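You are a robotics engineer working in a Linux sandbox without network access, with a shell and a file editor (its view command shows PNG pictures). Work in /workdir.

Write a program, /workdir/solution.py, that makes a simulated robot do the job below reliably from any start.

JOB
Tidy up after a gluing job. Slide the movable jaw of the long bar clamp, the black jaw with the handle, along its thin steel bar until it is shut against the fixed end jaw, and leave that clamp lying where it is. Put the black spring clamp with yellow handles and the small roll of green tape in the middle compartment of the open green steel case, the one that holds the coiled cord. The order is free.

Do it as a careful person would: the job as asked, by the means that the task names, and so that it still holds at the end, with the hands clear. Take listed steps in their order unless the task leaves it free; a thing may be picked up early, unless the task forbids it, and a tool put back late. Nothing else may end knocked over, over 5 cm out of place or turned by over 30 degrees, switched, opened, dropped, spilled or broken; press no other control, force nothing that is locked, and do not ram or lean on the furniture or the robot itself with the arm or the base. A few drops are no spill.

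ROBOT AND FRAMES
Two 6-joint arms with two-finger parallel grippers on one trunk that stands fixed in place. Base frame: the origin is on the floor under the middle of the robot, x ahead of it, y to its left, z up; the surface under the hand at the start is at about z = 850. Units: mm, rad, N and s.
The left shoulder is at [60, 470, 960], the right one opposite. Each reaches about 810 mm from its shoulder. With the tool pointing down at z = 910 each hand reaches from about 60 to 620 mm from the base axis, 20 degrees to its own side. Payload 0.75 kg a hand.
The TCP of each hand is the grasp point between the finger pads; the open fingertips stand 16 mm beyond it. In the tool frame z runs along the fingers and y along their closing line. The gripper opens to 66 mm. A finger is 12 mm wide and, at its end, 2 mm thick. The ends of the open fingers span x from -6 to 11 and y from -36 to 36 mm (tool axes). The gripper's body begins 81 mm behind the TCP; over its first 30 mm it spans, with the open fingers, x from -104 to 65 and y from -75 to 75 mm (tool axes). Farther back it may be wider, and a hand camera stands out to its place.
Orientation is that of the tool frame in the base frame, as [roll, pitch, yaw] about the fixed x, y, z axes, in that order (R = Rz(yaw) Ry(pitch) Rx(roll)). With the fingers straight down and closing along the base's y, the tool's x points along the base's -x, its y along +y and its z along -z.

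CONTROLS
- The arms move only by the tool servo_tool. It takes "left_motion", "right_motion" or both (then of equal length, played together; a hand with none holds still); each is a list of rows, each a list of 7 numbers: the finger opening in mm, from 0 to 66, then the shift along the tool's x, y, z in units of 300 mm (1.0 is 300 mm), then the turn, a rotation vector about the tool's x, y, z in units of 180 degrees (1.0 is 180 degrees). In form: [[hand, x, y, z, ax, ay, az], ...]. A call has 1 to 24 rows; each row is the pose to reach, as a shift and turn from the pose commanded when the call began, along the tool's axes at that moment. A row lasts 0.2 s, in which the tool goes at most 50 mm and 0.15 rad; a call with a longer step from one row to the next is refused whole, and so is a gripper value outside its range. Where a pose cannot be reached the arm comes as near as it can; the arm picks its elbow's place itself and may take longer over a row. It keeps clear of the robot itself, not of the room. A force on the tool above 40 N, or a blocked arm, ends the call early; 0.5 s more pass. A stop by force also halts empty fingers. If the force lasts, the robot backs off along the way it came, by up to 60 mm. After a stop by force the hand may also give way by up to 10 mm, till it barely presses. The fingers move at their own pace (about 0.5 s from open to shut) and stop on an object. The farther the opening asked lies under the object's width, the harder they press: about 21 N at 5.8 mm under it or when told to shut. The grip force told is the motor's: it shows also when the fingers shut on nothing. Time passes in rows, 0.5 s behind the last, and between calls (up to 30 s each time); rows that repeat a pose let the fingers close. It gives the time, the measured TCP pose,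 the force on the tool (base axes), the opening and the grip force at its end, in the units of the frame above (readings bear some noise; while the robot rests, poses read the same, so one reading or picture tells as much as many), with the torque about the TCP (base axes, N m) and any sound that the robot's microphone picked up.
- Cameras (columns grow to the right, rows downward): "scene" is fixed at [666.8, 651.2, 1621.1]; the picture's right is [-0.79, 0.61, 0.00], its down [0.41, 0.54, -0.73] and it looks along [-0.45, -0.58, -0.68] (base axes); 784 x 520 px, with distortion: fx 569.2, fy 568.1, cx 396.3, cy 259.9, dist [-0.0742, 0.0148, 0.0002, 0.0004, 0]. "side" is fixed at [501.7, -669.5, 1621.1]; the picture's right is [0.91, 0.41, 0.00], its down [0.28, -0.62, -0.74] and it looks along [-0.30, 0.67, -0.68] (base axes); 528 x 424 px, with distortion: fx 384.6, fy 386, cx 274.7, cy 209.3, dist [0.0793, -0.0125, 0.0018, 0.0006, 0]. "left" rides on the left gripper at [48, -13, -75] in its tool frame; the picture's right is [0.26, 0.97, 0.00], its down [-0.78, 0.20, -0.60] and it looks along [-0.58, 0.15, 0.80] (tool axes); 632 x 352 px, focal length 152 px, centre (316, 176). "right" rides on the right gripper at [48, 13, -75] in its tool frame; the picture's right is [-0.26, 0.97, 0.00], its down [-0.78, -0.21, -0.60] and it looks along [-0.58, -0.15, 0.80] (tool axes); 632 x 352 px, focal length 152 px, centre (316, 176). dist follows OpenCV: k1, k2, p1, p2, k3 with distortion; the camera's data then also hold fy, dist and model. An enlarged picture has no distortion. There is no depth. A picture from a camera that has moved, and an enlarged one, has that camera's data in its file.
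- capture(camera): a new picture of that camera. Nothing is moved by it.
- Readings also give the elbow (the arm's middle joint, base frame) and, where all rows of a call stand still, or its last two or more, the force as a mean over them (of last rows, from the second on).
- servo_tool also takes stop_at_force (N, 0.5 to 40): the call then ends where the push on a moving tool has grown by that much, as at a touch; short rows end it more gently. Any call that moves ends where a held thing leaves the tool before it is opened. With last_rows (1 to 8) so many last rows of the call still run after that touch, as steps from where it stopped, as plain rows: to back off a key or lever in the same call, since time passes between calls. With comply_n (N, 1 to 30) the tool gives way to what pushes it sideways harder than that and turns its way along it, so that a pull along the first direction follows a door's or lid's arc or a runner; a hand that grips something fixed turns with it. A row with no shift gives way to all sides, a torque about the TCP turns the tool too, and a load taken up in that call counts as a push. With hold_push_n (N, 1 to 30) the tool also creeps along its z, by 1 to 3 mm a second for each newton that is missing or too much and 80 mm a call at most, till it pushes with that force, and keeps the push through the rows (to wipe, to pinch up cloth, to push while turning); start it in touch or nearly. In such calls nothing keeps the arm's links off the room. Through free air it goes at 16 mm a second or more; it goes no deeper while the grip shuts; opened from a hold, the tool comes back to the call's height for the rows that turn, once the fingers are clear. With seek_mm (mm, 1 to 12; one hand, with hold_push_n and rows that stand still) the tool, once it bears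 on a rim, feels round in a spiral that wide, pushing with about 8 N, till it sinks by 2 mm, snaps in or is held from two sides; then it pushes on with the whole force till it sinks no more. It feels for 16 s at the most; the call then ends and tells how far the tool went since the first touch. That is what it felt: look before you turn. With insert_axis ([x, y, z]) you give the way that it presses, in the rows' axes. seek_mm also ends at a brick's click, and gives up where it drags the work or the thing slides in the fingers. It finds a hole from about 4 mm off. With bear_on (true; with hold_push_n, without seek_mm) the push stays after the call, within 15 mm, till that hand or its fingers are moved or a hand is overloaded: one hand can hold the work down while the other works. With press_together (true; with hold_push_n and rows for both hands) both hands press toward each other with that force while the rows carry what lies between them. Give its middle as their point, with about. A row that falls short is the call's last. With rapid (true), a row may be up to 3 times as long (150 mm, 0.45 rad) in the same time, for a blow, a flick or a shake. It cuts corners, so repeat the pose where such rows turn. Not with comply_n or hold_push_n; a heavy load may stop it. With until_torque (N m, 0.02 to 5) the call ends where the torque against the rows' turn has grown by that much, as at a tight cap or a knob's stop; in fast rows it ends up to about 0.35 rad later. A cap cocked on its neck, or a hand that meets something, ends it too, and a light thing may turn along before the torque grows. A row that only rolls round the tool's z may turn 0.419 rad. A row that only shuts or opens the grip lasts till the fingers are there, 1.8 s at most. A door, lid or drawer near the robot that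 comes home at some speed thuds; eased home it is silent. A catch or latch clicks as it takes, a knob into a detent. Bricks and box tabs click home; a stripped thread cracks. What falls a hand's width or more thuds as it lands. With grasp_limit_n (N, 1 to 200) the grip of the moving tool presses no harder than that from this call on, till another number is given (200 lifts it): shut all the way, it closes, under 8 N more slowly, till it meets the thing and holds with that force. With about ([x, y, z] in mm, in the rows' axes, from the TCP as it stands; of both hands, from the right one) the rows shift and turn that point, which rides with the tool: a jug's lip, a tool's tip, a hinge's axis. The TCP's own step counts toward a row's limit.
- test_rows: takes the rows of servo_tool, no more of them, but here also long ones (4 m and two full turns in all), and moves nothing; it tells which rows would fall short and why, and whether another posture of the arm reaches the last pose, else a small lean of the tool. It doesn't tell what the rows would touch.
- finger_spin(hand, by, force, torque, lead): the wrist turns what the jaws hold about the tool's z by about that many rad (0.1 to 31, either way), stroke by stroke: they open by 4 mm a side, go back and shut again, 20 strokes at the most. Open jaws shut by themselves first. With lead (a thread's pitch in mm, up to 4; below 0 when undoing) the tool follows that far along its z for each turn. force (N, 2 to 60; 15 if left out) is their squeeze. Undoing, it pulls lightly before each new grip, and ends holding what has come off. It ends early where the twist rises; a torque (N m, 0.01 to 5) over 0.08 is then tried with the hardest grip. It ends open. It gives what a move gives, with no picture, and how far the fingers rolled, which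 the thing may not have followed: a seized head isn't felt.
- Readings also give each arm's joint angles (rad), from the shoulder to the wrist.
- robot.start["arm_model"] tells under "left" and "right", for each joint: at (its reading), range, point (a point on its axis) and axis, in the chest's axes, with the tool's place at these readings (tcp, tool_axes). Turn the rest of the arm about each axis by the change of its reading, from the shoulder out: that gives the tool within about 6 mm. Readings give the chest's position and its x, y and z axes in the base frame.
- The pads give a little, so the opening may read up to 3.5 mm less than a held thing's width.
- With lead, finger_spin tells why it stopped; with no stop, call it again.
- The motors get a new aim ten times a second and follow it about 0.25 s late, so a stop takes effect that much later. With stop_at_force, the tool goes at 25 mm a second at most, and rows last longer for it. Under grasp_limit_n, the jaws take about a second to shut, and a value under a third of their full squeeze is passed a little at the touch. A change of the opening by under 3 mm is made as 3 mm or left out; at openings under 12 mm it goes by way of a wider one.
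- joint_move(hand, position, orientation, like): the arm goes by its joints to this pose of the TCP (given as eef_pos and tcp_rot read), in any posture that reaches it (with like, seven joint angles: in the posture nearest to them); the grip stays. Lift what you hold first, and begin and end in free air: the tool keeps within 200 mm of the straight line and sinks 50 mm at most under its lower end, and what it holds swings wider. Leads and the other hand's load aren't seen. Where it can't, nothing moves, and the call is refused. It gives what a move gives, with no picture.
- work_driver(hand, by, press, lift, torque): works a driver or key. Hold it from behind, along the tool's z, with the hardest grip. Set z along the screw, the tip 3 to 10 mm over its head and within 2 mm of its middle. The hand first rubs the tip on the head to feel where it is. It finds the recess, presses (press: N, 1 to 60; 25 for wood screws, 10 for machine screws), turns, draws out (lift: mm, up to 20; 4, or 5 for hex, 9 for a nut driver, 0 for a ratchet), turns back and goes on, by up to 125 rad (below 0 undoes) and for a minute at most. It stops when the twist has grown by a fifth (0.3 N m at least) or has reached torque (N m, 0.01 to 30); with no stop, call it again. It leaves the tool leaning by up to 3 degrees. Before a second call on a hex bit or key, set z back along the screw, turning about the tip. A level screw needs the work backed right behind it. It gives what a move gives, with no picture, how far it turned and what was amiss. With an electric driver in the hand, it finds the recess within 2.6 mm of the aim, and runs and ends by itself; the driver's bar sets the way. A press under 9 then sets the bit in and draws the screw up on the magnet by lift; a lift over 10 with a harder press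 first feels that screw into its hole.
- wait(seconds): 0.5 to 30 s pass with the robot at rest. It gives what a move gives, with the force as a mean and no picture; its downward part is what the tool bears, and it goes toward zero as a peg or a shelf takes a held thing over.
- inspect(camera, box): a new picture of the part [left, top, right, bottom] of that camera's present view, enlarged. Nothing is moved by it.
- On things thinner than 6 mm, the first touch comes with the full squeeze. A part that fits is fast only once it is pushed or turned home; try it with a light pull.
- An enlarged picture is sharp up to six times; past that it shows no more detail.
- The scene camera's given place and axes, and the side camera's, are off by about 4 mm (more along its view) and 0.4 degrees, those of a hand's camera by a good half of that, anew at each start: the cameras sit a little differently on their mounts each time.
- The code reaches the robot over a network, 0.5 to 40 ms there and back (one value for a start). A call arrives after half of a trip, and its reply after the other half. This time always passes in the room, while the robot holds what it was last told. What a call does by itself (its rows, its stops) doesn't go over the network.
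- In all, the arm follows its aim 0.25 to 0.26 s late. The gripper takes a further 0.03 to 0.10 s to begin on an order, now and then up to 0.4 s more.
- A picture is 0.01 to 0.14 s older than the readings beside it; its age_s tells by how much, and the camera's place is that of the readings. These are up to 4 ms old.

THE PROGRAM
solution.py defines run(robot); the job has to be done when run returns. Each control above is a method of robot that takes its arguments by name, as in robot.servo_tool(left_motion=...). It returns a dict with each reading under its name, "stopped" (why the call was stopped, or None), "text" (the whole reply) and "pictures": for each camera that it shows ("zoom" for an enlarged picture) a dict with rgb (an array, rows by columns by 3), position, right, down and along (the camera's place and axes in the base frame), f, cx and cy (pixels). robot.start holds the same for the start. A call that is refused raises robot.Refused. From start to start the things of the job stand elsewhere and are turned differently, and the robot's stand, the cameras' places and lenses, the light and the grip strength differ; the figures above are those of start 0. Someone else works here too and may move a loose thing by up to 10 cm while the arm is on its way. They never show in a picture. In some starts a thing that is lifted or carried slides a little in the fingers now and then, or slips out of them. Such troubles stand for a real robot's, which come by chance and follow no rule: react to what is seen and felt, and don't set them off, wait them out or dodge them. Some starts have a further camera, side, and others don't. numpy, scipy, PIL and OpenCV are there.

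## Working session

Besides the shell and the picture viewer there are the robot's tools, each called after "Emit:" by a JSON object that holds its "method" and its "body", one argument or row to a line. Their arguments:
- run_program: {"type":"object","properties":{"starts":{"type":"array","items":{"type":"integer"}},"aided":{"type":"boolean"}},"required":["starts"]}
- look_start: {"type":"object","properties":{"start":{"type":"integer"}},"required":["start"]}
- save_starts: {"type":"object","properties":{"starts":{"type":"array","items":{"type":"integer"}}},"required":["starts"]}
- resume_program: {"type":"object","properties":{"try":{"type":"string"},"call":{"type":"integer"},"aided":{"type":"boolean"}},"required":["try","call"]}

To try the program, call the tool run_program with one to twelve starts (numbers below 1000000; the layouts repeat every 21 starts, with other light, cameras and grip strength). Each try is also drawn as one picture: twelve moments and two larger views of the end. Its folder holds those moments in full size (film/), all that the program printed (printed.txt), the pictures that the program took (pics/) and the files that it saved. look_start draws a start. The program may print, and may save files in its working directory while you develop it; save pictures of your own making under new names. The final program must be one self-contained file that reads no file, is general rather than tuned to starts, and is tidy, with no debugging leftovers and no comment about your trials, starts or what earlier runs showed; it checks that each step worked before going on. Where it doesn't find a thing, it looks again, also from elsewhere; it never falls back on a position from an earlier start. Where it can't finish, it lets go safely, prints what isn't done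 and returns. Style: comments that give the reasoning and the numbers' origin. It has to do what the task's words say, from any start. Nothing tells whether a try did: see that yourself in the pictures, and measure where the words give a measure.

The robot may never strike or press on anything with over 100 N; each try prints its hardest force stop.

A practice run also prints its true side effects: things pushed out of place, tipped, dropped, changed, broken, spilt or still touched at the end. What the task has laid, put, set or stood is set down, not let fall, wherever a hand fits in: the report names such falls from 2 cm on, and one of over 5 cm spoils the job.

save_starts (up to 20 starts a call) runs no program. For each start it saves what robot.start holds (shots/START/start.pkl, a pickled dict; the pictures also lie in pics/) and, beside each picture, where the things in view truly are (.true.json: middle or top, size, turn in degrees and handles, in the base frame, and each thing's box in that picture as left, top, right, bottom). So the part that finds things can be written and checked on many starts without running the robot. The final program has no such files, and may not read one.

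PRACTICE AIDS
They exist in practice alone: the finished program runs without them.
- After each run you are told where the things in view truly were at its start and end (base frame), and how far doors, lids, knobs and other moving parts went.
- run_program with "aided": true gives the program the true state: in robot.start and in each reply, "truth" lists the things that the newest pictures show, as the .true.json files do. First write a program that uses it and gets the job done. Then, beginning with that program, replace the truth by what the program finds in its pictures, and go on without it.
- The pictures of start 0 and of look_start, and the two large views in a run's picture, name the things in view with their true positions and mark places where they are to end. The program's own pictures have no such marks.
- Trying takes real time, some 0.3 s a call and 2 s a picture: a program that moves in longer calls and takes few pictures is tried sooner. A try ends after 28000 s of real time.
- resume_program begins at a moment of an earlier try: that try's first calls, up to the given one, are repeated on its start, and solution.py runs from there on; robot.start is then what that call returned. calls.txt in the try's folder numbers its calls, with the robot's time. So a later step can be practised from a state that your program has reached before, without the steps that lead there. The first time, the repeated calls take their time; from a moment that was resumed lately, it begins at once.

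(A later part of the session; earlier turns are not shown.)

Emit:
{"method": "run_program", "body": {
  "starts": [2,3,5,6,7,8,9,17,20],
  "aided": true
}}

```text
start 2: the program ran to its end; ended at 221 s after 197 calls; force stops 0; side effects: none; picture: runs/012_start2/film.png
truly, at the start (base frame, mm): bar clamp jaw middle [330.0, -250.0, 864.0], slid to 100.0 (shut -35.0, open 300.0); spring clamp middle [537.0, 103.0, 862.0], turned -63.0 degrees; steel case middle bay top [367.0, 405.0, 854.0], turned -90.0 degrees; insulating tape middle [394.0, 115.0, 859.0], turned -118.0 degrees; steel drill case latch middle [254.0, 250.0, 902.0], turned to 172.0 degrees (shut 0.0, open 172.0); square battery catch middle [332.0, 227.0, 883.0], turned to -0.0 degrees (shut 0.0, open 7.0); square battery middle [351.0, 266.0, 883.0], turned 90.0 degrees; bar clamp middle [308.0, -234.0, 864.0], turned 0.0 degrees; steel case handle middle [229.0, 397.0, 897.0], turned to 28.2 degrees (shut 0.0, open 85.0); old cordless drill middle [456.0, 305.0, 883.0], turned 90.0 degrees; old cordless drill trigger middle [463.0, 304.0, 883.0], slid to -0.0 (shut 0.0, open 8.0); box charger plug middle [446.0, 355.0, 871.0], turned -174.0 degrees; sanding block middle [580.0, -100.0, 865.0], turned -10.0 degrees; box charger cord middle [365.0, 425.0, 871.0]; steel drill case middle [406.0, 400.0, 896.0], turned -90.0 degrees
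truly, at the end (base frame, mm): bar clamp jaw middle [333.0, -389.0, 864.0], slid to -35.0 (shut -35.0, open 300.0); spring clamp middle [349.0, 399.0, 881.0], turned 2.0 degrees; steel case middle bay top [367.0, 405.0, 854.0], turned -90.0 degrees; insulating tape middle [375.0, 446.0, 870.0], turned -14.0 degrees; steel drill case latch middle [254.0, 250.0, 902.0], turned to 172.0 degrees (shut 0.0, open 172.0); steel case handle middle [229.0, 397.0, 897.0], turned to 28.4 degrees (shut 0.0, open 85.0); square battery middle [351.0, 266.0, 883.0], turned 90.0 degrees; bar clamp middle [310.0, -238.0, 860.0], turned 0.0 degrees; box charger cord middle [363.0, 419.0, 870.0]; steel drill case latch middle [254.0, 550.0, 902.0], turned to 172.0 degrees (shut 0.0, open 172.0); box charger plug middle [446.0, 355.0, 871.0], turned -71.0 degrees; old cordless drill trigger middle [463.0, 304.0, 883.0], slid to -0.0 (shut 0.0, open 8.0); steel drill case middle [406.0, 400.0, 896.0], turned -90.0 degrees; old cordless drill middle [456.0, 305.0, 883.0], turned 90.0 degrees; box charger middle [388.0, 542.0, 903.0], turned -90.0 degrees
truly, parts that move: bar clamp jaw slides from -35 (shut) to 300 (open) mm: 100 at the start, -35 to 100.1 on the way, -35 at the end; steel drill case latch turns from 0 (shut) to 172 (open) degrees: 172 at the start, 172 to 172 on the way, 172 at the end; square battery catch turns from 0 (shut) to 7 (open) degrees: -0 at the start, -0 to -0 on the way, -0 at the end; steel case handle turns from 0 (shut) to 85 (open) degrees: 28.2 at the start, 28.2 to 28.4 on the way, 28.4 at the end; old cordless drill trigger slides from 0 (shut) to 8 (open) mm: -0 at the start, -0 to -0 on the way, -0 at the end; steel drill case latch turns from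 0 (shut) to 172 (open) degrees: 172 at the start, 172 to 172 on the way, 172 at the end; steel drill case latch turns from 0 (shut) to 172 (open) degrees: 172 at the start, 172 to 172 on the way, 172 at the end; old cordless drill chuck turns from 0 (shut) to 360 (open) degrees: 0.4 at the start, 0.4 to 0.4 on the way, 0.4 at the end
Trying again: the left hand stopped in row 5 (left hand): the held thing left the tool; the commanded pose is now the measured one.
Trying again: the left hand stopped in row 5 (left hand): the held thing left the tool; the commanded pose is now the measured one.

start 3: the program ran to its end; ended at 187 s after 164 calls; force stops 0; side effects: none; picture: runs/012_start3/film.png
truly, at the start (base frame, mm): bar clamp jaw middle [330.0, -300.0, 864.0], slid to 100.0 (shut -35.0, open 300.0); spring clamp middle [452.0, 66.0, 862.0], turned 151.0 degrees; steel case middle bay top [367.0, 355.0, 854.0], turned -90.0 degrees; insulating tape middle [303.0, 91.0, 859.0], turned 103.0 degrees; steel drill case latch middle [254.0, 200.0, 902.0], turned to 172.0 degrees (shut 0.0, open 172.0); square battery catch middle [332.0, 177.0, 883.0], turned to -0.0 degrees (shut 0.0, open 7.0); square battery middle [351.0, 216.0, 883.0], turned 90.0 degrees; old cordless drill middle [456.0, 255.0, 883.0], turned 90.0 degrees; old cordless drill trigger middle [463.0, 254.0, 883.0], slid to -0.0 (shut 0.0, open 8.0); steel case handle middle [229.0, 347.0, 897.0], turned to 28.2 degrees (shut 0.0, open 85.0); bar clamp middle [308.0, -284.0, 864.0], turned 0.0 degrees; box charger plug middle [446.0, 305.0, 871.0], turned -174.0 degrees; sanding block middle [580.0, -150.0, 865.0], turned -10.0 degrees; box charger cord middle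 [365.0, 375.0, 871.0]; steel drill case middle [406.0, 350.0, 896.0], turned -90.0 degrees; old cordless drill chuck middle [508.0, 362.0, 882.0], turned to 0.4 degrees (shut 0.0, open 360.0)
truly, at the end (base frame, mm): bar clamp jaw middle [331.0, -437.0, 864.0], slid to -35.0 (shut -35.0, open 300.0); spring clamp middle [352.0, 346.0, 883.0], turned 4.0 degrees; steel case middle bay top [367.0, 355.0, 854.0], turned -90.0 degrees; insulating tape middle [375.0, 399.0, 872.0], turned -90.0 degrees; steel drill case latch middle [254.0, 200.0, 902.0], turned to 172.0 degrees (shut 0.0, open 172.0); steel case handle middle [229.0, 347.0, 897.0], turned to 28.3 degrees (shut 0.0, open 85.0); square battery catch middle [332.0, 177.0, 883.0], turned to -0.0 degrees (shut 0.0, open 7.0); square battery middle [351.0, 216.0, 883.0], turned 90.0 degrees; bar clamp middle [307.0, -287.0, 860.0], turned 1.0 degrees; box charger cord middle [366.0, 375.0, 870.0]; steel drill case middle [406.0, 350.0, 896.0], turned -90.0 degrees; box charger plug middle [446.0, 305.0, 871.0], turned -72.0 degrees; old cordless drill trigger middle [463.0, 254.0, 883.0], slid to -0.0 (shut 0.0, open 8.0); old cordless drill middle [456.0, 255.0, 883.0], turned 90.0 degrees; box charger middle [388.0, 492.0, 903.0], turned -90.0 degrees
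truly, parts that move: bar clamp jaw slides from -35 (shut) to 300 (open) mm: 100 at the start, -35 to 100.1 on the way, -35 at the end; steel drill case latch turns from 0 (shut) to 172 (open) degrees: 172 at the start, 172 to 172 on the way, 172 at the end; square battery catch turns from 0 (shut) to 7 (open) degrees: -0 at the start, -0 to -0 on the way, -0 at the end; old cordless drill trigger slides from 0 (shut) to 8 (open) mm: -0 at the start, -0 to -0 on the way, -0 at the end; steel case handle turns from 0 (shut) to 85 (open) degrees: 28.2 at the start, 28.2 to 28.3 on the way, 28.3 at the end; old cordless drill chuck turns from 0 (shut) to 360 (open) degrees: 0.4 at the start, 0.4 to 0.4 on the way, 0.4 at the end; steel drill case latch turns from 0 (shut) to 172 (open) degrees: 172 at the start, 172 to 172 on the way, 172 at the end; steel drill case latch turns from 0 (shut) to 172 (open) degrees: 172 at the start, 172 to 172 on the way, 172 at the end
Trying again: the tape lies elsewhere now.

start 5: the program ran to its end; ended at 230 s after 205 calls; force stops 0; side effects: none; picture: runs/012_start5/film.png
truly, at the start (base frame, mm): bar clamp jaw middle [430.0, -199.0, 864.0], slid to 100.0 (shut -35.0, open 300.0); spring clamp middle [604.0, 124.0, 862.0], turned -49.0 degrees; steel case middle bay top [467.0, 455.0, 854.0], turned -90.0 degrees; insulating tape middle [382.0, 157.0, 859.0], turned 36.0 degrees; steel drill case latch middle [354.0, 300.0, 902.0], turned to 172.0 degrees (shut 0.0, open 172.0); square battery middle [451.0, 316.0, 883.0], turned 90.0 degrees; bar clamp middle [408.0, -184.0, 864.0], turned 0.0 degrees; steel case handle middle [329.0, 447.0, 897.0], turned to 28.2 degrees (shut 0.0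, open 85.0); old cordless drill middle [556.0, 355.0, 883.0], turned 90.0 degrees; old cordless drill trigger middle [563.0, 354.0, 883.0], slid to -0.0 (shut 0.0, open 8.0)
truly, at the end (base frame, mm): bar clamp jaw middle [430.0, -338.0, 864.0], slid to -35.0 (shut -35.0, open 300.0); spring clamp middle [451.0, 444.0, 882.0], turned 0.0 degrees; steel case middle bay top [467.0, 455.0, 854.0], turned -90.0 degrees; insulating tape middle [474.0, 491.0, 872.0], turned -93.0 degrees; steel drill case latch middle [354.0, 300.0, 902.0], turned to 172.0 degrees (shut 0.0, open 172.0); steel case handle middle [329.0, 447.0, 897.0], turned to 28.3 degrees (shut 0.0, open 85.0); bar clamp middle [406.0, -187.0, 860.0], turned 0.0 degrees; square battery middle [451.0, 316.0, 883.0], turned 90.0 degrees
truly, parts that move: bar clamp jaw slides from -35 (shut) to 300 (open) mm: 100 at the start, -35 to 100.1 on the way, -35 at the end; steel drill case latch turns from 0 (shut) to 172 (open) degrees: 172 at the start, 172 to 172 on the way, 172 at the end; steel case handle turns from 0 (shut) to 85 (open) degrees: 28.2 at the start, 28.2 to 28.3 on the way, 28.3 at the end; old cordless drill trigger slides from 0 (shut) to 8 (open) mm: -0 at the start, -0 to -0 on the way, -0 at the end; old cordless drill chuck turns from 0 (shut) to 360 (open) degrees: 0.4 at the start, 0.4 to 0.4 on the way, 0.4 at the end; steel drill case lid turns from 0 (shut) to 121 (open) degrees: 121 at the start, 121 to 121 on the way, 121 at the end
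Trying again: the left hand stopped in row 3 (left hand): the held thing left the tool; the commanded pose is now the measured one.
Trying again: the left hand stopped in row 5 (left hand): the held thing left the tool; the commanded pose is now the measured one.

start 6: the program ran to its end; ended at 172 s after 159 calls; force stops 0; side effects: none; picture: runs/012_start6/film.png
truly, at the start (base frame, mm): bar clamp jaw middle [330.0, -250.0, 864.0], slid to 100.0 (shut -35.0, open 300.0); spring clamp middle [474.0, 114.0, 862.0], turned 152.0 degrees; steel case middle bay top [367.0, 405.0, 854.0], turned -90.0 degrees; insulating tape middle [313.0, 126.0, 859.0], turned -160.0 degrees; steel drill case latch middle [254.0, 250.0, 902.0], turned to 172.0 degrees (shut 0.0, open 172.0); square battery catch middle [332.0, 227.0, 883.0], turned to -0.0 degrees (shut 0.0, open 7.0); square battery middle [351.0, 266.0, 883.0], turned 90.0 degrees; steel case handle middle [229.0, 397.0, 897.0], turned to 28.2 degrees (shut 0.0, open 85.0); old cordless drill middle [456.0, 305.0, 883.0], turned 90.0 degrees; old cordless drill trigger middle [463.0, 304.0, 883.0], slid to -0.0 (shut 0.0, open 8.0); bar clamp middle [308.0, -234.0, 864.0], turned 0.0 degrees; box charger plug middle [446.0, 355.0, 871.0], turned -174.0 degrees; sanding block middle [580.0, -100.0, 865.0], turned -10.0 degrees; box charger cord middle [365.0, 425.0, 871.0]; steel drill case middle [406.0, 400.0, 896.0], turned -90.0 degrees
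truly, at the end (base frame, mm): bar clamp jaw middle [331.0, -388.0, 864.0], slid to -35.0 (shut -35.0, open 300.0); spring clamp middle [351.0, 405.0, 877.0], turned -2.0 degrees; steel case middle bay top [367.0, 405.0, 854.0], turned -90.0 degrees; insulating tape middle [375.0, 456.0, 869.0], turned -17.0 degrees; steel drill case latch middle [254.0, 250.0, 902.0], turned to 172.0 degrees (shut 0.0, open 172.0); steel case handle middle [229.0, 397.0, 897.0], turned to 28.4 degrees (shut 0.0, open 85.0); square battery middle [351.0, 266.0, 883.0], turned 90.0 degrees; bar clamp middle [308.0, -238.0, 860.0], turned 0.0 degrees; box charger cord middle [366.0, 424.0, 869.0]; box charger plug middle [446.0, 355.0, 871.0], turned 123.0 degrees; old cordless drill trigger middle [463.0, 304.0, 883.0], slid to -0.0 (shut 0.0, open 8.0); steel drill case middle [406.0, 400.0, 896.0], turned -90.0 degrees; old cordless drill middle [456.0, 305.0, 883.0], turned 90.0 degrees; box charger middle [388.0, 542.0, 903.0], turned -90.0 degrees
truly, parts that move: bar clamp jaw slides from -35 (shut) to 300 (open) mm: 100 at the start, -35 to 100.1 on the way, -35 at the end; steel drill case latch turns from 0 (shut) to 172 (open) degrees: 172 at the start, 172 to 172 on the way, 172 at the end; square battery catch turns from 0 (shut) to 7 (open) degrees: -0 at the start, -0 to -0 on the way, -0 at the end; steel case handle turns from 0 (shut) to 85 (open) degrees: 28.2 at the start, 28.2 to 28.4 on the way, 28.4 at the end; old cordless drill trigger slides from 0 (shut) to 8 (open) mm: -0 at the start, -0 to -0 on the way, -0 at the end; steel drill case latch turns from 0 (shut) to 172 (open) degrees: 172 at the start, 172 to 172 on the way, 172 at the end; steel drill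 case latch turns from 0 (shut) to 172 (open) degrees: 172 at the start, 172 to 172 on the way, 172 at the end; old cordless drill chuck turns from 0 (shut) to 360 (open) degrees: 0.4 at the start, 0.4 to 0.4 on the way, 0.4 at the end

start 7: the program ran to its end; ended at 167 s after 148 calls; force stops 0; side effects: none; picture: runs/012_start7/film.png
truly, at the start (base frame, mm): bar clamp jaw middle [330.0, -299.0, 864.0], slid to 100.0 (shut -35.0, open 300.0); spring clamp middle [538.0, 40.0, 862.0], turned 56.0 degrees; steel case middle bay top [367.0, 355.0, 854.0], turned -90.0 degrees; insulating tape middle [315.0, -21.0, 859.0], turned -1.0 degrees; steel drill case latch middle [254.0, 200.0, 902.0], turned to 172.0 degrees (shut 0.0, open 172.0); square battery catch middle [332.0, 177.0, 883.0], turned to -0.0 degrees (shut 0.0, open 7.0); square battery middle [351.0, 216.0, 883.0], turned 90.0 degrees; bar clamp middle [308.0, -284.0, 864.0], turned 0.0 degrees; steel case handle middle [229.0, 347.0, 897.0], turned to 28.2 degrees (shut 0.0, open 85.0); old cordless drill middle [456.0, 255.0, 883.0], turned 90.0 degrees; old cordless drill trigger middle [463.0, 254.0, 883.0], slid to -0.0 (shut 0.0, open 8.0); box charger plug middle [445.0, 305.0, 871.0], turned -174.0 degrees; box charger cord middle [365.0, 375.0, 871.0]; sanding block middle [580.0, -150.0, 865.0], turned -10.0 degrees; steel drill case middle [406.0, 350.0, 896.0], turned -90.0 degrees; old cordless drill chuck middle [508.0, 362.0, 882.0], turned to 0.4 degrees (shut 0.0, open 360.0)
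truly, at the end (base frame, mm): bar clamp jaw middle [331.0, -437.0, 864.0], slid to -35.0 (shut -35.0, open 300.0); spring clamp middle [351.0, 341.0, 884.0], turned 3.0 degrees; steel case middle bay top [367.0, 355.0, 854.0], turned -90.0 degrees; insulating tape middle [375.0, 394.0, 871.0], turned 132.0 degrees; steel drill case latch middle [254.0, 200.0, 902.0], turned to 172.0 degrees (shut 0.0, open 172.0); steel case handle middle [229.0, 347.0, 897.0], turned to 28.2 degrees (shut 0.0, open 85.0); square battery middle [351.0, 216.0, 883.0], turned 90.0 degrees; bar clamp middle [306.0, -287.0, 860.0], turned 1.0 degrees; steel drill case latch middle [254.0, 500.0, 902.0], turned to 172.0 degrees (shut 0.0, open 172.0); box charger cord middle [366.0, 375.0, 870.0]; steel drill case middle [406.0, 350.0, 896.0], turned -90.0 degrees; box charger plug middle [447.0, 304.0, 871.0], turned -43.0 degrees; old cordless drill trigger middle [463.0, 254.0, 883.0], slid to -0.0 (shut 0.0, open 8.0); old cordless drill middle [456.0, 255.0, 883.0], turned 90.0 degrees; box charger middle [387.0, 492.0, 903.0], turned -90.0 degrees
truly, parts that move: bar clamp jaw slides from -35 (shut) to 300 (open) mm: 100 at the start, -35 to 100.1 on the way, -35 at the end; steel drill case latch turns from 0 (shut) to 172 (open) degrees: 172 at the start, 172 to 172 on the way, 172 at the end; square battery catch turns from 0 (shut) to 7 (open) degrees: -0 at the start, -0 to -0 on the way, -0 at the end; steel case handle turns from 0 (shut) to 85 (open) degrees: 28.2 at the start, 28.2 to 28.2 on the way, 28.2 at the end; old cordless drill trigger slides from 0 (shut) to 8 (open) mm: -0 at the start, -0 to -0 on the way, -0 at the end; old cordless drill chuck turns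 from 0 (shut) to 360 (open) degrees: 0.4 at the start, 0.4 to 0.4 on the way, 0.4 at the end; steel drill case latch turns from 0 (shut) to 172 (open) degrees: 172 at the start, 172 to 172 on the way, 172 at the end; steel drill case latch turns from 0 (shut) to 172 (open) degrees: 172 at the start, 172 to 172 on the way, 172 at the end

start 8: the program ran to its end; ended at 203 s after 178 calls; force stops 0; side effects: none; picture: runs/012_start8/film.png
truly, at the start (base frame, mm): bar clamp jaw middle [330.0, -300.0, 864.0], slid to 100.0 (shut -35.0, open 300.0); spring clamp middle [469.0, 43.0, 862.0], turned 39.0 degrees; steel case middle bay top [367.0, 355.0, 854.0], turned -90.0 degrees; insulating tape middle [279.0, -19.0, 859.0], turned -6.0 degrees; steel drill case latch middle [254.0, 200.0, 902.0], turned to 172.0 degrees (shut 0.0, open 172.0); square battery middle [351.0, 216.0, 883.0], turned 90.0 degrees; bar clamp middle [308.0, -284.0, 864.0], turned 0.0 degrees; old cordless drill middle [456.0, 255.0, 883.0], turned 90.0 degrees; old cordless drill trigger middle [463.0, 254.0, 883.0], slid to -0.0 (shut 0.0, open 8.0); steel case handle middle [229.0, 347.0, 897.0], turned to 28.2 degrees (shut 0.0, open 85.0); box charger plug middle [446.0, 305.0, 871.0], turned -174.0 degrees; sanding block middle [580.0, -150.0, 865.0], turned -10.0 degrees; box charger cord middle [365.0, 375.0, 871.0]; steel drill case middle [406.0, 350.0, 896.0], turned -90.0 degrees
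truly, at the end (base frame, mm): bar clamp jaw middle [330.0, -438.0, 864.0], slid to -35.0 (shut -35.0, open 300.0); spring clamp middle [349.0, 348.0, 892.0], turned -1.0 degrees; steel case middle bay top [367.0, 355.0, 854.0], turned -90.0 degrees; insulating tape middle [373.0, 396.0, 874.0], turned 102.0 degrees; steel drill case latch middle [254.0, 200.0, 902.0], turned to 172.0 degrees (shut 0.0, open 172.0); steel case handle middle [229.0, 347.0, 897.0], turned to 28.4 degrees (shut 0.0, open 85.0); square battery middle [351.0, 216.0, 883.0], turned 90.0 degrees; bar clamp middle [307.0, -288.0, 860.0], turned 0.0 degrees; steel drill case latch middle [254.0, 500.0, 902.0], turned to 172.0 degrees (shut 0.0, open 172.0); box charger cord middle [365.0, 374.0, 869.0]; steel drill case middle [406.0, 350.0, 896.0], turned -90.0 degrees; box charger plug middle [446.0, 305.0, 871.0], turned -56.0 degrees; old cordless drill trigger middle [463.0, 254.0, 883.0], slid to -0.0 (shut 0.0, open 8.0); old cordless drill middle [456.0, 255.0, 883.0], turned 90.0 degrees; box charger middle [388.0, 492.0, 903.0], turned -90.0 degrees
truly, parts that move: bar clamp jaw slides from -35 (shut) to 300 (open) mm: 100 at the start, -35 to 100.1 on the way, -35 at the end; steel drill case latch turns from 0 (shut) to 172 (open) degrees: 172 at the start, 172 to 172 on the way, 172 at the end; old cordless drill trigger slides from 0 (shut) to 8 (open) mm: -0 at the start, -0 to -0 on the way, -0 at the end; steel case handle turns from 0 (shut) to 85 (open) degrees: 28.2 at the start, 28.2 to 28.4 on the way, 28.4 at the end; steel drill case latch turns from 0 (shut) to 172 (open) degrees: 172 at the start, 172 to 172 on the way, 172 at the end; steel drill case latch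 turns from 0 (shut) to 172 (open) degrees: 172 at the start, 172 to 172 on the way, 172 at the end; old cordless drill chuck turns from 0 (shut) to 360 (open) degrees: 0.4 at the start, 0.4 to 0.4 on the way, 0.4 at the end; steel drill case lid turns from 0 (shut) to 121 (open) degrees: 121 at the start, 121 to 121 on the way, 121 at the end
Trying again: the tape isn't where it was.

start 9: the program ran to its end; ended at 171 s after 149 calls; force stops 0; side effects: none; picture: runs/012_start9/film.png
truly, at the start (base frame, mm): bar clamp jaw middle [380.0, -299.0, 864.0], slid to 100.0 (shut -35.0, open 300.0); spring clamp middle [554.0, -7.0, 862.0], turned -19.0 degrees; steel case middle bay top [417.0, 355.0, 854.0], turned -90.0 degrees; insulating tape middle [391.0, -37.0, 859.0], turned 67.0 degrees; steel drill case latch middle [304.0, 200.0, 902.0], turned to 172.0 degrees (shut 0.0, open 172.0); square battery catch middle [382.0, 177.0, 883.0], turned to -0.0 degrees (shut 0.0, open 7.0); square battery middle [401.0, 216.0, 883.0], turned 90.0 degrees; steel case handle middle [279.0, 347.0, 897.0], turned to 28.2 degrees (shut 0.0, open 85.0); old cordless drill middle [506.0, 255.0, 883.0], turned 90.0 degrees; old cordless drill trigger middle [513.0, 254.0, 883.0], slid to -0.0 (shut 0.0, open 8.0); box charger plug middle [495.0, 305.0, 871.0], turned -174.0 degrees; bar clamp middle [358.0, -284.0, 864.0], turned 0.0 degrees; box charger cord middle [415.0, 375.0, 871.0]; steel drill case middle [456.0, 350.0, 896.0], turned -90.0 degrees
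truly, at the end (base frame, mm): bar clamp jaw middle [379.0, -438.0, 864.0], slid to -35.0 (shut -35.0, open 300.0); spring clamp middle [404.0, 344.0, 893.0], turned -4.0 degrees; steel case middle bay top [417.0, 355.0, 854.0], turned -90.0 degrees; insulating tape middle [428.0, 398.0, 873.0], turned -173.0 degrees; steel case handle middle [279.0, 347.0, 897.0], turned to 28.4 degrees (shut 0.0, open 85.0); square battery middle [401.0, 216.0, 883.0], turned 90.0 degrees; bar clamp middle [355.0, -287.0, 860.0], turned 1.0 degrees; box charger cord middle [416.0, 374.0, 869.0]; steel drill case middle [456.0, 350.0, 896.0], turned -90.0 degrees; box charger plug middle [497.0, 304.0, 871.0], turned -46.0 degrees; old cordless drill trigger middle [513.0, 254.0, 883.0], slid to -0.0 (shut 0.0, open 8.0); box charger middle [438.0, 492.0, 903.0], turned -90.0 degrees; old cordless drill middle [506.0, 255.0, 883.0], turned 90.0 degrees
truly, parts that move: bar clamp jaw slides from -35 (shut) to 300 (open) mm: 100 at the start, -35 to 100 on the way, -35 at the end; steel drill case latch turns from 0 (shut) to 172 (open) degrees: 172 at the start, 172 to 172 on the way, 172 at the end; square battery catch turns from 0 (shut) to 7 (open) degrees: -0 at the start, -0 to -0 on the way, -0 at the end; steel case handle turns from 0 (shut) to 85 (open) degrees: 28.2 at the start, 28.2 to 28.4 on the way, 28.4 at the end; old cordless drill trigger slides from 0 (shut) to 8 (open) mm: -0 at the start, -0 to -0 on the way, -0 at the end; steel drill case latch turns from 0 (shut) to 172 (open) degrees: 172 at the start, 172 to 172 on the way, 172 at the end; steel drill case latch turns from 0 (shut) to 172 (open) degrees: 172 at the start, 172 to 172 on the way, 172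 at the end; old cordless drill chuck turns from 0 (shut) to 360 (open) degrees: 0.4 at the start, 0.4 to 0.4 on the way, 0.4 at the end

start 17: the program ran to its end; ended at 210 s after 189 calls; force stops 0; side effects: none; picture: runs/012_start17/film.png
truly, at the start (base frame, mm): bar clamp jaw middle [330.0, -250.0, 864.0], slid to 100.0 (shut -35.0, open 300.0); spring clamp middle [545.0, 113.0, 862.0], turned 172.0 degrees; steel case middle bay top [367.0, 405.0, 854.0], turned -90.0 degrees; insulating tape middle [415.0, 86.0, 859.0], turned 82.0 degrees; steel drill case latch middle [254.0, 250.0, 902.0], turned to 172.0 degrees (shut 0.0, open 172.0); square battery catch middle [332.0, 227.0, 883.0], turned to -0.0 degrees (shut 0.0, open 7.0); square battery middle [351.0, 266.0, 883.0], turned 90.0 degrees; steel case handle middle [229.0, 397.0, 897.0], turned to 28.2 degrees (shut 0.0, open 85.0); old cordless drill middle [456.0, 305.0, 883.0], turned 90.0 degrees; old cordless drill trigger middle [463.0, 304.0, 883.0], slid to -0.0 (shut 0.0, open 8.0); bar clamp middle [308.0, -234.0, 864.0], turned 0.0 degrees; box charger plug middle [446.0, 355.0, 871.0], turned -174.0 degrees; sanding block middle [580.0, -100.0, 865.0], turned -10.0 degrees; box charger cord middle [365.0, 425.0, 871.0]; old cordless drill direction switch middle [540.0, 330.0, 882.0], slid to 0.0 (shut 0.0, open 12.0); steel drill case middle [406.0, 400.0, 896.0], turned -90.0 degrees
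truly, at the end (base frame, mm): bar clamp jaw middle [328.0, -389.0, 864.0], slid to -35.0 (shut -35.0, open 300.0); spring clamp middle [354.0, 400.0, 883.0], turned 3.0 degrees; steel case middle bay top [367.0, 405.0, 854.0], turned -90.0 degrees; insulating tape middle [378.0, 452.0, 870.0], turned -138.0 degrees; steel drill case latch middle [254.0, 250.0, 902.0], turned to 172.0 degrees (shut 0.0, open 172.0); steel case handle middle [229.0, 397.0, 897.0], turned to 28.5 degrees (shut 0.0, open 85.0); square battery middle [351.0, 266.0, 883.0], turned 90.0 degrees; bar clamp middle [305.0, -238.0, 860.0], turned 0.0 degrees; box charger cord middle [365.0, 425.0, 868.0]; box charger plug middle [446.0, 355.0, 871.0], turned 124.0 degrees; old cordless drill trigger middle [463.0, 304.0, 883.0], slid to -0.0 (shut 0.0, open 8.0); old cordless drill middle [456.0, 305.0, 883.0], turned 90.0 degrees; steel drill case middle [406.0, 400.0, 896.0], turned -90.0 degrees; box charger middle [388.0, 542.0, 903.0], turned -90.0 degrees
truly, parts that move: bar clamp jaw slides from -35 (shut) to 300 (open) mm: 100 at the start, -35 to 100.1 on the way, -35 at the end; steel drill case latch turns from 0 (shut) to 172 (open) degrees: 172 at the start, 172 to 172 on the way, 172 at the end; square battery catch turns from 0 (shut) to 7 (open) degrees: -0 at the start, -0 to -0 on the way, -0 at the end; steel case handle turns from 0 (shut) to 85 (open) degrees: 28.2 at the start, 28.2 to 28.5 on the way, 28.5 at the end; old cordless drill trigger slides from 0 (shut) to 8 (open) mm: -0 at the start, -0 to -0 on the way, -0 at the end; old cordless drill direction switch slides from 0 (shut) to 12 (open) mm: 0 at the start, 0 to 0 on the way, 0 at the end; steel drill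 case latch turns from 0 (shut) to 172 (open) degrees: 172 at the start, 172 to 172 on the way, 172 at the end; steel drill case latch turns from 0 (shut) to 172 (open) degrees: 172 at the start, 172 to 172 on the way, 172 at the end
Trying again: the left hand stopped in row 3 (left hand): the held thing left the tool; the commanded pose is now the measured one.

start 20: the program ran to its end; ended at 170 s after 158 calls; force stops 0; side effects: none; picture: runs/012_start20/film.png
truly, at the start (base frame, mm): bar clamp jaw middle [380.0, -250.0, 864.0], slid to 100.0 (shut -35.0, open 300.0); spring clamp middle [583.0, 149.0, 862.0], turned -1.0 degrees; steel case middle bay top [417.0, 405.0, 854.0], turned -90.0 degrees; insulating tape middle [378.0, 46.0, 859.0], turned -65.0 degrees; steel drill case latch middle [304.0, 250.0, 902.0], turned to 172.0 degrees (shut 0.0, open 172.0); square battery catch middle [382.0, 227.0, 883.0], turned to -0.0 degrees (shut 0.0, open 7.0); square battery middle [401.0, 266.0, 883.0], turned 90.0 degrees; steel case handle middle [279.0, 397.0, 897.0], turned to 28.2 degrees (shut 0.0, open 85.0); bar clamp middle [358.0, -234.0, 864.0], turned 0.0 degrees; old cordless drill middle [506.0, 305.0, 883.0], turned 90.0 degrees; old cordless drill trigger middle [513.0, 304.0, 883.0], slid to -0.0 (shut 0.0, open 8.0); box charger plug middle [496.0, 355.0, 871.0], turned -174.0 degrees; box charger cord middle [415.0, 425.0, 871.0]; sanding block middle [630.0, -100.0, 865.0], turned -10.0 degrees
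truly, at the end (base frame, mm): bar clamp jaw middle [380.0, -391.0, 864.0], slid to -35.0 (shut -35.0, open 300.0); spring clamp middle [405.0, 403.0, 878.0], turned 0.0 degrees; steel case middle bay top [417.0, 405.0, 854.0], turned -90.0 degrees; insulating tape middle [433.0, 457.0, 869.0], turned 74.0 degrees; steel drill case latch middle [304.0, 250.0, 902.0], turned to 172.0 degrees (shut 0.0, open 172.0); steel case handle middle [279.0, 397.0, 897.0], turned to 28.5 degrees (shut 0.0, open 85.0); square battery middle [401.0, 266.0, 883.0], turned 90.0 degrees; bar clamp middle [355.0, -241.0, 860.0], turned 1.0 degrees; box charger cord middle [418.0, 425.0, 869.0]; box charger plug middle [496.0, 354.0, 871.0], turned 84.0 degrees; steel drill case middle [456.0, 400.0, 896.0], turned -90.0 degrees; old cordless drill trigger middle [513.0, 304.0, 883.0], slid to -0.0 (shut 0.0, open 8.0)
truly, parts that move: bar clamp jaw slides from -35 (shut) to 300 (open) mm: 100 at the start, -35 to 100.1 on the way, -35 at the end; steel drill case latch turns from 0 (shut) to 172 (open) degrees: 172 at the start, 172 to 172 on the way, 172 at the end; square battery catch turns from 0 (shut) to 7 (open) degrees: -0 at the start, -0 to -0 on the way, -0 at the end; steel case handle turns from 0 (shut) to 85 (open) degrees: 28.2 at the start, 28.2 to 28.5 on the way, 28.5 at the end; old cordless drill trigger slides from 0 (shut) to 8 (open) mm: -0 at the start, -0 to -0 on the way, -0 at the end; steel drill case latch turns from 0 (shut) to 172 (open) degrees: 172 at the start, 172 to 172 on the way, 172 at the end; steel drill case latch turns from 0 (shut) to 172 (open) degrees: 172 at the start, 172 to 172 on the way, 172 at the end; old cordless drill chuck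 turns from 0 (shut) to 360 (open) degrees: 0.4 at the start, 0.4 to 0.4 on the way, 0.4 at the end
```

```bash
cd /workdir && for s in 2 5 17; do echo == $s; grep -n -B4 -A14 "held thing left" runs/012_start$s/log.txt | grep -v "^--" | cut -c1-170 | grep -v "PRINT\|  ! \|let_go" | head -22; done | head -70; ls runs/012_start9/film runs/012_start9/pics | tr '\n' ' '
```

```text
== 2
64-grip l 0.0 -> 55.8 20.0 [[522.6  78.7 876.1] yaw -64 lean [-12.2 -13.7]]
65-  * take left G([[12.5 -1.2 28. ] yaw -0 lean [  6.9 -17.2]] o66 w54) P(517.5,91.0,296.6d,g0.0,z850) -> None 0.0s
66-    truth T 377,444,870 y-11.0 t4 | S 539,103,862 y-63.0 t1 | B 308,-234,864 y0.0 t90 | J 330,-250,864 n100.0 | P 446,355,871 y-174.0 t90
67-  * pick left spring clamp G([[12.5 -1.2 28. ] yaw -0 lean [  6.9 -17.2]] o66 w54) -> P(517.5,91.0,296.6d,g0.0,z850) 0.8s
68:mv l t=61.7 by [  0.   0. 105.] to [[522.6  78.7 981.1] yaw -64 lean [-15.9 -18.1]] err [ -0.7   2.2 -29.6] 3.1d F [-5.5  6.5 -3.3] w 0.0 q7 -0.40 st 572 stopped in ro
71-grip l 12.0 -> 11.9 0.1 [[521.9  80.9 951.5] yaw -64 lean [-14.  -15.7]]
72-mv l t=64.0 by [-5.2 -2.7 43. ] to [[516.6  78.2 994.5] yaw -64 lean [-14.  -15.7]] err [-0.3  1.5 -9.5] 0.9d F [-8.6  7.5 -7.5] w 11.9 q7 -0.41 st 583   
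73-mv l t=64.7 by [ 0.3 -1.5  9.5] to [[516.6  78.2 994.5] yaw -64 lean [-14.  -15.7]] err [ 0.1 -0.2  0.6] 0.2d F [-7.7  8.6 -7.3] w 11.9 q7 -0.41 st 586   
74-  * release left -> None 0.0s
75-    truth T 377,444,870 y-11.0 t4 | S 551,87,862 y-64.0 t2 | B 308,-234,864 y0.0 t90 | J 330,-250,864 n100.0 | P 446,355,871 y-174.0 t90
77-    truth T 377,444,870 y-11.0 t4 | S 551,87,862 y-64.0 t2 | B 308,-234,864 y0.0 t90 | J 330,-250,864 n100.0 | P 446,355,871 y-174.0 t90
78-mv l t=67.3 by [-126.3  320.7   76.9] to [[ 390.4  398.7 1072. ] yaw -12 lean [ 0. -0.]] err [ 2.3 -1.9 -2. ] 1.6d F [14.7 -4.3  4.5] w 65.9 q7 0.03 st 465   
79-mv l t=68.2 by [-2.3  1.9  2. ] to [[ 390.4  398.7 1072. ] yaw -12 lean [ 0. -0.]] err [-0.8  3.2 -1.9] 0.6d F [ 9.4 -1.7 -1.6] w 65.9 q7 0.04 st 465   
80-mv l t=69.0 by [ 0.8 -3.2  1.9] to [[ 390.4  398.7 1072. ] yaw -12 lean [ 0. -0.]] err [-2.1  0.6 -0.5] 0.4d F [-1.9  1.1 -8.5] w 65.9 q7 0.05 st 465   
81-look l #6 fix=True d [ 0.  -0.6 -0.7] [ 0.  -0.1 -0.2] off [-7.5 -1.4 -1. ] tw [-5.8  0.5 -0.1]
82-  * missing  -> ['spring clamp'] 0.4s
83-    truth T 377,444,870 y-11.0 t4 | S 551,87,862 y-64.0 t2 | B 308,-234,864 y0.0 t90 | J 330,-250,864 n100.0 | P 446,355,871 y-174.0 t90
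84-mv l t=71.5 by [-258.3 -168.7   29.2] to [[ 130.  230. 1100.] yaw -0 lean [ 0. -0.]] err [-0.9  2.1  4.5] 1.6d F [ -2.   10.6 -10.4] w 65.9 q7 1.33 st 425   
103-    truth T 377,444,870 y-11.0 t4 | S 551,87,862 y-64.0 t1 | B 308,-234,864 y0.0 t90 | J 330,-250,864 n100.0 | P 446,355,871 y-174.0 t90
104-  * pick left spring clamp G([[13.3 -1.2 28.1] yaw -0 lean [  6.9 -22.9]] o66 w54) -> P(531.0,76.0,296.6d,g0.0,z850) 1.0s
105-mv l t=90.3 by [ 0.  0. 75.] to [[535.2  62.7 953.3] yaw -64 lean [-19.8 -18.9]] err [ -3.8   3.8 -36.2] 3.7d F [ -0.4   0.4 -10.5] w 55.4 q7 -0.41 st 569   
106-mv l t=91.2 by [ 3.8 -3.8 36.2] to [[535.2  62.7 953.3] yaw -64 lean [-19.8 -18.9]] err [-0.1  0.1  0.9] 0.2d F [ 5.9 -5.7 -6. ] w 55.4 q7 -0.42 st 572   
== 5
64-grip l 0.0 -> 54.7 33.1 [[610.2  94.8 870.5] yaw -50 lean [-21.8 -18.5]]
65-  * take left G([[14.2  0.  24.1] yaw -0 lean [ -0.  -28.6]] o66 w54) P(601.5,106.0,310.3d,g0.0,z850) -> None 0.0s
66-    truth T 474,491,872 y-92.0 t6 | S 605,125,863 y-49.0 t1 | B 408,-184,864 y0.0 t90 | J 430,-199,864 n100.0 | P 545,405,871 y-174.0 t90
67-  * pick left spring clamp G([[14.2  0.  24.1] yaw -0 lean [ -0.  -28.6]] o66 w54) -> P(601.5,106.0,310.3d,g0.0,z850) 0.7s
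68:mv l t=66.9 by [ 0.  0. 75.] to [[610.2  94.8 945.5] yaw -50 lean [-23.8 -21.3]] err [ -2.1   1.4 -30.3] 2.6d F [11.9 -7.8  3.3] w 0.0 q7 -0.34 st 570 stopped in row 3
71-grip l 12.0 -> 12.0 0.1 [[608.   96.3 914.9] yaw -50 lean [-22.3 -19.2]]
72-mv l t=69.1 by [-0.2 -0.2 43. ] to [[607.8  96.1 957.9] yaw -50 lean [-22.3 -19.2]] err [ -1.4   0.8 -12.3] 0.9d F [-7.2  4.7 -6.5] w 12.0 q7 -0.32 st 579   
73-mv l t=69.9 by [ 1.4 -0.8 12.3] to [[607.8  96.1 957.9] yaw -50 lean [-22.3 -19.2]] err [1.2 0.2 2.2] 0.3d F [ 19.8 -11.9   2.3] w 12.0 q7 -0.31 st 583   
74-  * release left -> None 0.0s
75-    truth T 474,491,872 y-92.0 t6 | S 603,125,862 y-49.0 t2 | B 408,-184,864 y0.0 t90 | J 430,-199,864 n100.0 | P 545,405,871 y-174.0 t90
77-    truth T 474,491,872 y-92.0 t6 | S 603,125,862 y-49.0 t2 | B 408,-184,864 y0.0 t90 | J 430,-199,864 n100.0 | P 545,405,871 y-174.0 t90
78-mv l t=72.5 by [-103.5  353.9  111.9] to [[ 505.5  450.2 1072. ] yaw -3 lean [ 0. -0.]] err [-2.4 -1.8 -5.8] 1.5d F [ 0.8 -0.2 -7.8] w 65.6 q7 0.03 st 525   
79-mv l t=73.2 by [2.4 1.8 5.8] to [[ 505.5  450.2 1072. ] yaw -3 lean [ 0. -0.]] err [-1.2  3.9  5.7] 0.6d F [-5.5  1.4 -7.5] w 65.6 q7 0.04 st 531   
80-mv l t=73.9 by [ 1.2 -3.9 -5.7] to [[ 505.5  450.2 1072. ] yaw -3 lean [ 0. -0.]] err [-0.7 -0.5  6.1] 0.8d F [6.8 0.3 5.2] w 65.6 q7 0.04 st 531   
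81-look l #6 fix=False d [0. 0. 0.] [0. 0. 0.] off [10.5  4.7 -0. ] tw [ 0.6  2.1 -1.7]
82-  * missing  -> ['spring clamp'] 0.1s
83-    truth T 474,491,872 y-92.0 t6 | S 603,125,862 y-49.0 t2 | B 408,-184,864 y0.0 t90 | J 430,-199,864 n100.0 | P 545,405,871 y-174.0 t90
84-mv l t=76.7 by [-374.8 -219.8   21.9] to [[ 130.  230. 1100.] yaw -0 lean [ 0. -0.]] err [ 1.5  3.  -1.2] 1.1d F [-1.1  8.8 -9.1] w 65.6 q7 1.37 st 416   
101-    truth T 474,491,872 y-92.0 t6 | S 604,126,862 y-48.0 t1 | B 408,-184,864 y0.0 t90 | J 430,-199,864 n100.0 | P 545,405,871 y-174.0 t90
102-  * pick left spring clamp G([[14.2  0.  24.1] yaw -0 lean [ -0.  -28.6]] o66 w54) -> P(600.0,106.0,311.1d,g0.0,z850) 0.9s
103-mv l t=92.4 by [ 0.  0. 75.] to [[610.8  95.6 949.5] yaw -49 lean [-23.2 -22. ]] err [ -2.4   0.8 -35.7] 3.0d F [ 5.9 -3.  -7.4] w 55.0 q7 -0.32 st 571   
104-mv l t=93.3 by [ 2.4 -0.8 35.7] to [[610.8  95.6 949.5] yaw -49 lean [-23.2 -22. ]] err [-1.2  0.1 -0.5] 0.1d F [ 1.   0.8 -9.4] w 55.0 q7 -0.31 st 572   
== 17
74-grip l 0.0 -> 15.6 32.6 [[551.5 111.5 878.8] yaw -22 lean [  5.7 -39.7]]
75-  * take left G([[-16.   27.1  28.9] yaw 169 lean [-13.2  37.5]] o32 w13) P(541.5,143.0,169.3d,g0.0,z850) -> None 0.0s
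76-    truth T 380,448,870 y-136.0 t6 | S 544,112,861 y172.0 t6 | B 308,-234,864 y0.0 t90 | J 330,-250,864 n100.0 | P 446,355,871 y-157.0 t90
77-  * pick left spring clamp G([[-16.   27.1  28.9] yaw 169 lean [-13.2  37.5]] o32 w13) -> P(541.5,143.0,169.3d,g0.0,z850) 1.0s
78:mv l t=67.2 by [ 0.  0. 60.] to [[551.5 111.5 938.8] yaw -22 lean [  5.7 -39.7]] err [ -2.8   3.1 -31.6] 3.4d F [ 2.5 -3.3  1.3] w 0.0 q7 0.72 st 553 stopped in row 3 
81-grip l 12.0 -> 12.0 0.2 [[548.8 114.5 907.1] yaw -23 lean [  7.7 -37.4]]
82-mv l t=69.7 by [ -4.7 -15.4  43. ] to [[544.1  99.1 950.1] yaw -23 lean [  7.7 -37.4]] err [-0.4  1.9 -4.2] 0.2d F [-11.3  14.3  -4.8] w 12.0 q7 0.66 st 569   
83-  * release left -> None 0.0s
84-    truth T 380,448,870 y-136.0 t6 | S 542,116,862 y171.0 t2 | B 308,-234,864 y0.0 t90 | J 330,-250,864 n100.0 | P 446,355,871 y-157.0 t90
86-    truth T 380,448,870 y-136.0 t6 | S 542,116,862 y171.0 t2 | B 308,-234,864 y0.0 t90 | J 330,-250,864 n100.0 | P 446,355,871 y-157.0 t90
87-mv l t=71.1 by [ 0.  0. 45.] to [[543.7 101.  990.9] yaw -22 lean [  6.2 -39.9]] err [ -1.5  -1.  -17.1] 1.9d F [-2.2  2.7 -8.7] w 66.0 q7 0.65 st 572   
88-mv l t=71.8 by [ 1.5  1.  17.1] to [[543.7 101.  990.9] yaw -22 lean [  6.2 -39.9]] err [-0.4 -0.8 -1.3] 0.5d F [-0.7 -0.2 -8.6] w 66.0 q7 0.64 st 573   
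89-mv l t=74.2 by [-145.8  301.1   82.4] to [[ 397.5  401.3 1072. ] yaw -12 lean [ 0. -0.]] err [4.9 4.1 4. ] 2.5d F [16.3 -2.5  5.4] w 66.0 q7 0.04 st 473   
90-mv l t=74.9 by [-4.9 -4.1 -4. ] to [[ 397.5  401.3 1072. ] yaw -12 lean [ 0. -0.]] err [-1.2  1.4  2.7] 0.7d F [14.6 -1.9  4.9] w 66.0 q7 0.07 st 471   
91-look l #7 fix=False d [0. 0. 0.] [0. 0. 0.] off [-3.4  0.7 -0.6] tw [ 1.4 -2.  -5.4]
92-  * missing  -> ['spring clamp'] 0.1s
93-    truth T 380,448,870 y-136.0 t6 | S 542,116,862 y171.0 t2 | B 308,-234,864 y0.0 t90 | J 330,-250,864 n100.0 | P 446,355,871 y-157.0 t90
94-mv l t=77.1 by [-266.3 -172.7   25.3] to [[ 130.  230. 1100.] yaw -0 lean [ 0. -0.]] err [-5.7  3.3  1.4] 1.0d F [ -2.8  10.  -11.3] w 66.0 q7 1.38 st 427   
runs/012_start9/film: 00_0s.png 01_7s.png 02_29s.png 03_40s.png 04_56s.png 05_68s.png 06_86s.png 07_99s.png 08_116s.png 09_130s.png 10_154s.png 11_171s.png  runs/012_start9/pics: 000_left.json 000_left.png 000_right.json 000_right.png 000_scene.json 000_scene.png 000_side.json 000_side.png 004_scene.json 004_scene.png 005_scene.json 005_scene.png 006_side.json 006_side.png 007_zoom.json 007_zoom.png 008_zoom.json 008_zoom.png 012_left.json 012_left.png 014_left.json 014_left.png 025_left.json 025_left.png 045_left.json 045_left.png 051_right.json 051_right.png 055_right.json 055_right.png 066_right.json 066_right.png 084_left.json 084_left.png 088_left.json 088_left.png 100_left.json 100_left.png 120_left.json 120_left.png 121_zoom.json 121_zoom.png 122_zoom.json 122_zoom.png 128_right.json 128_right.png 131_left.json 131_left.png 139_right.json 139_right.png 143_right.json 143_right.png 171_right.json 171_right.png 
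```

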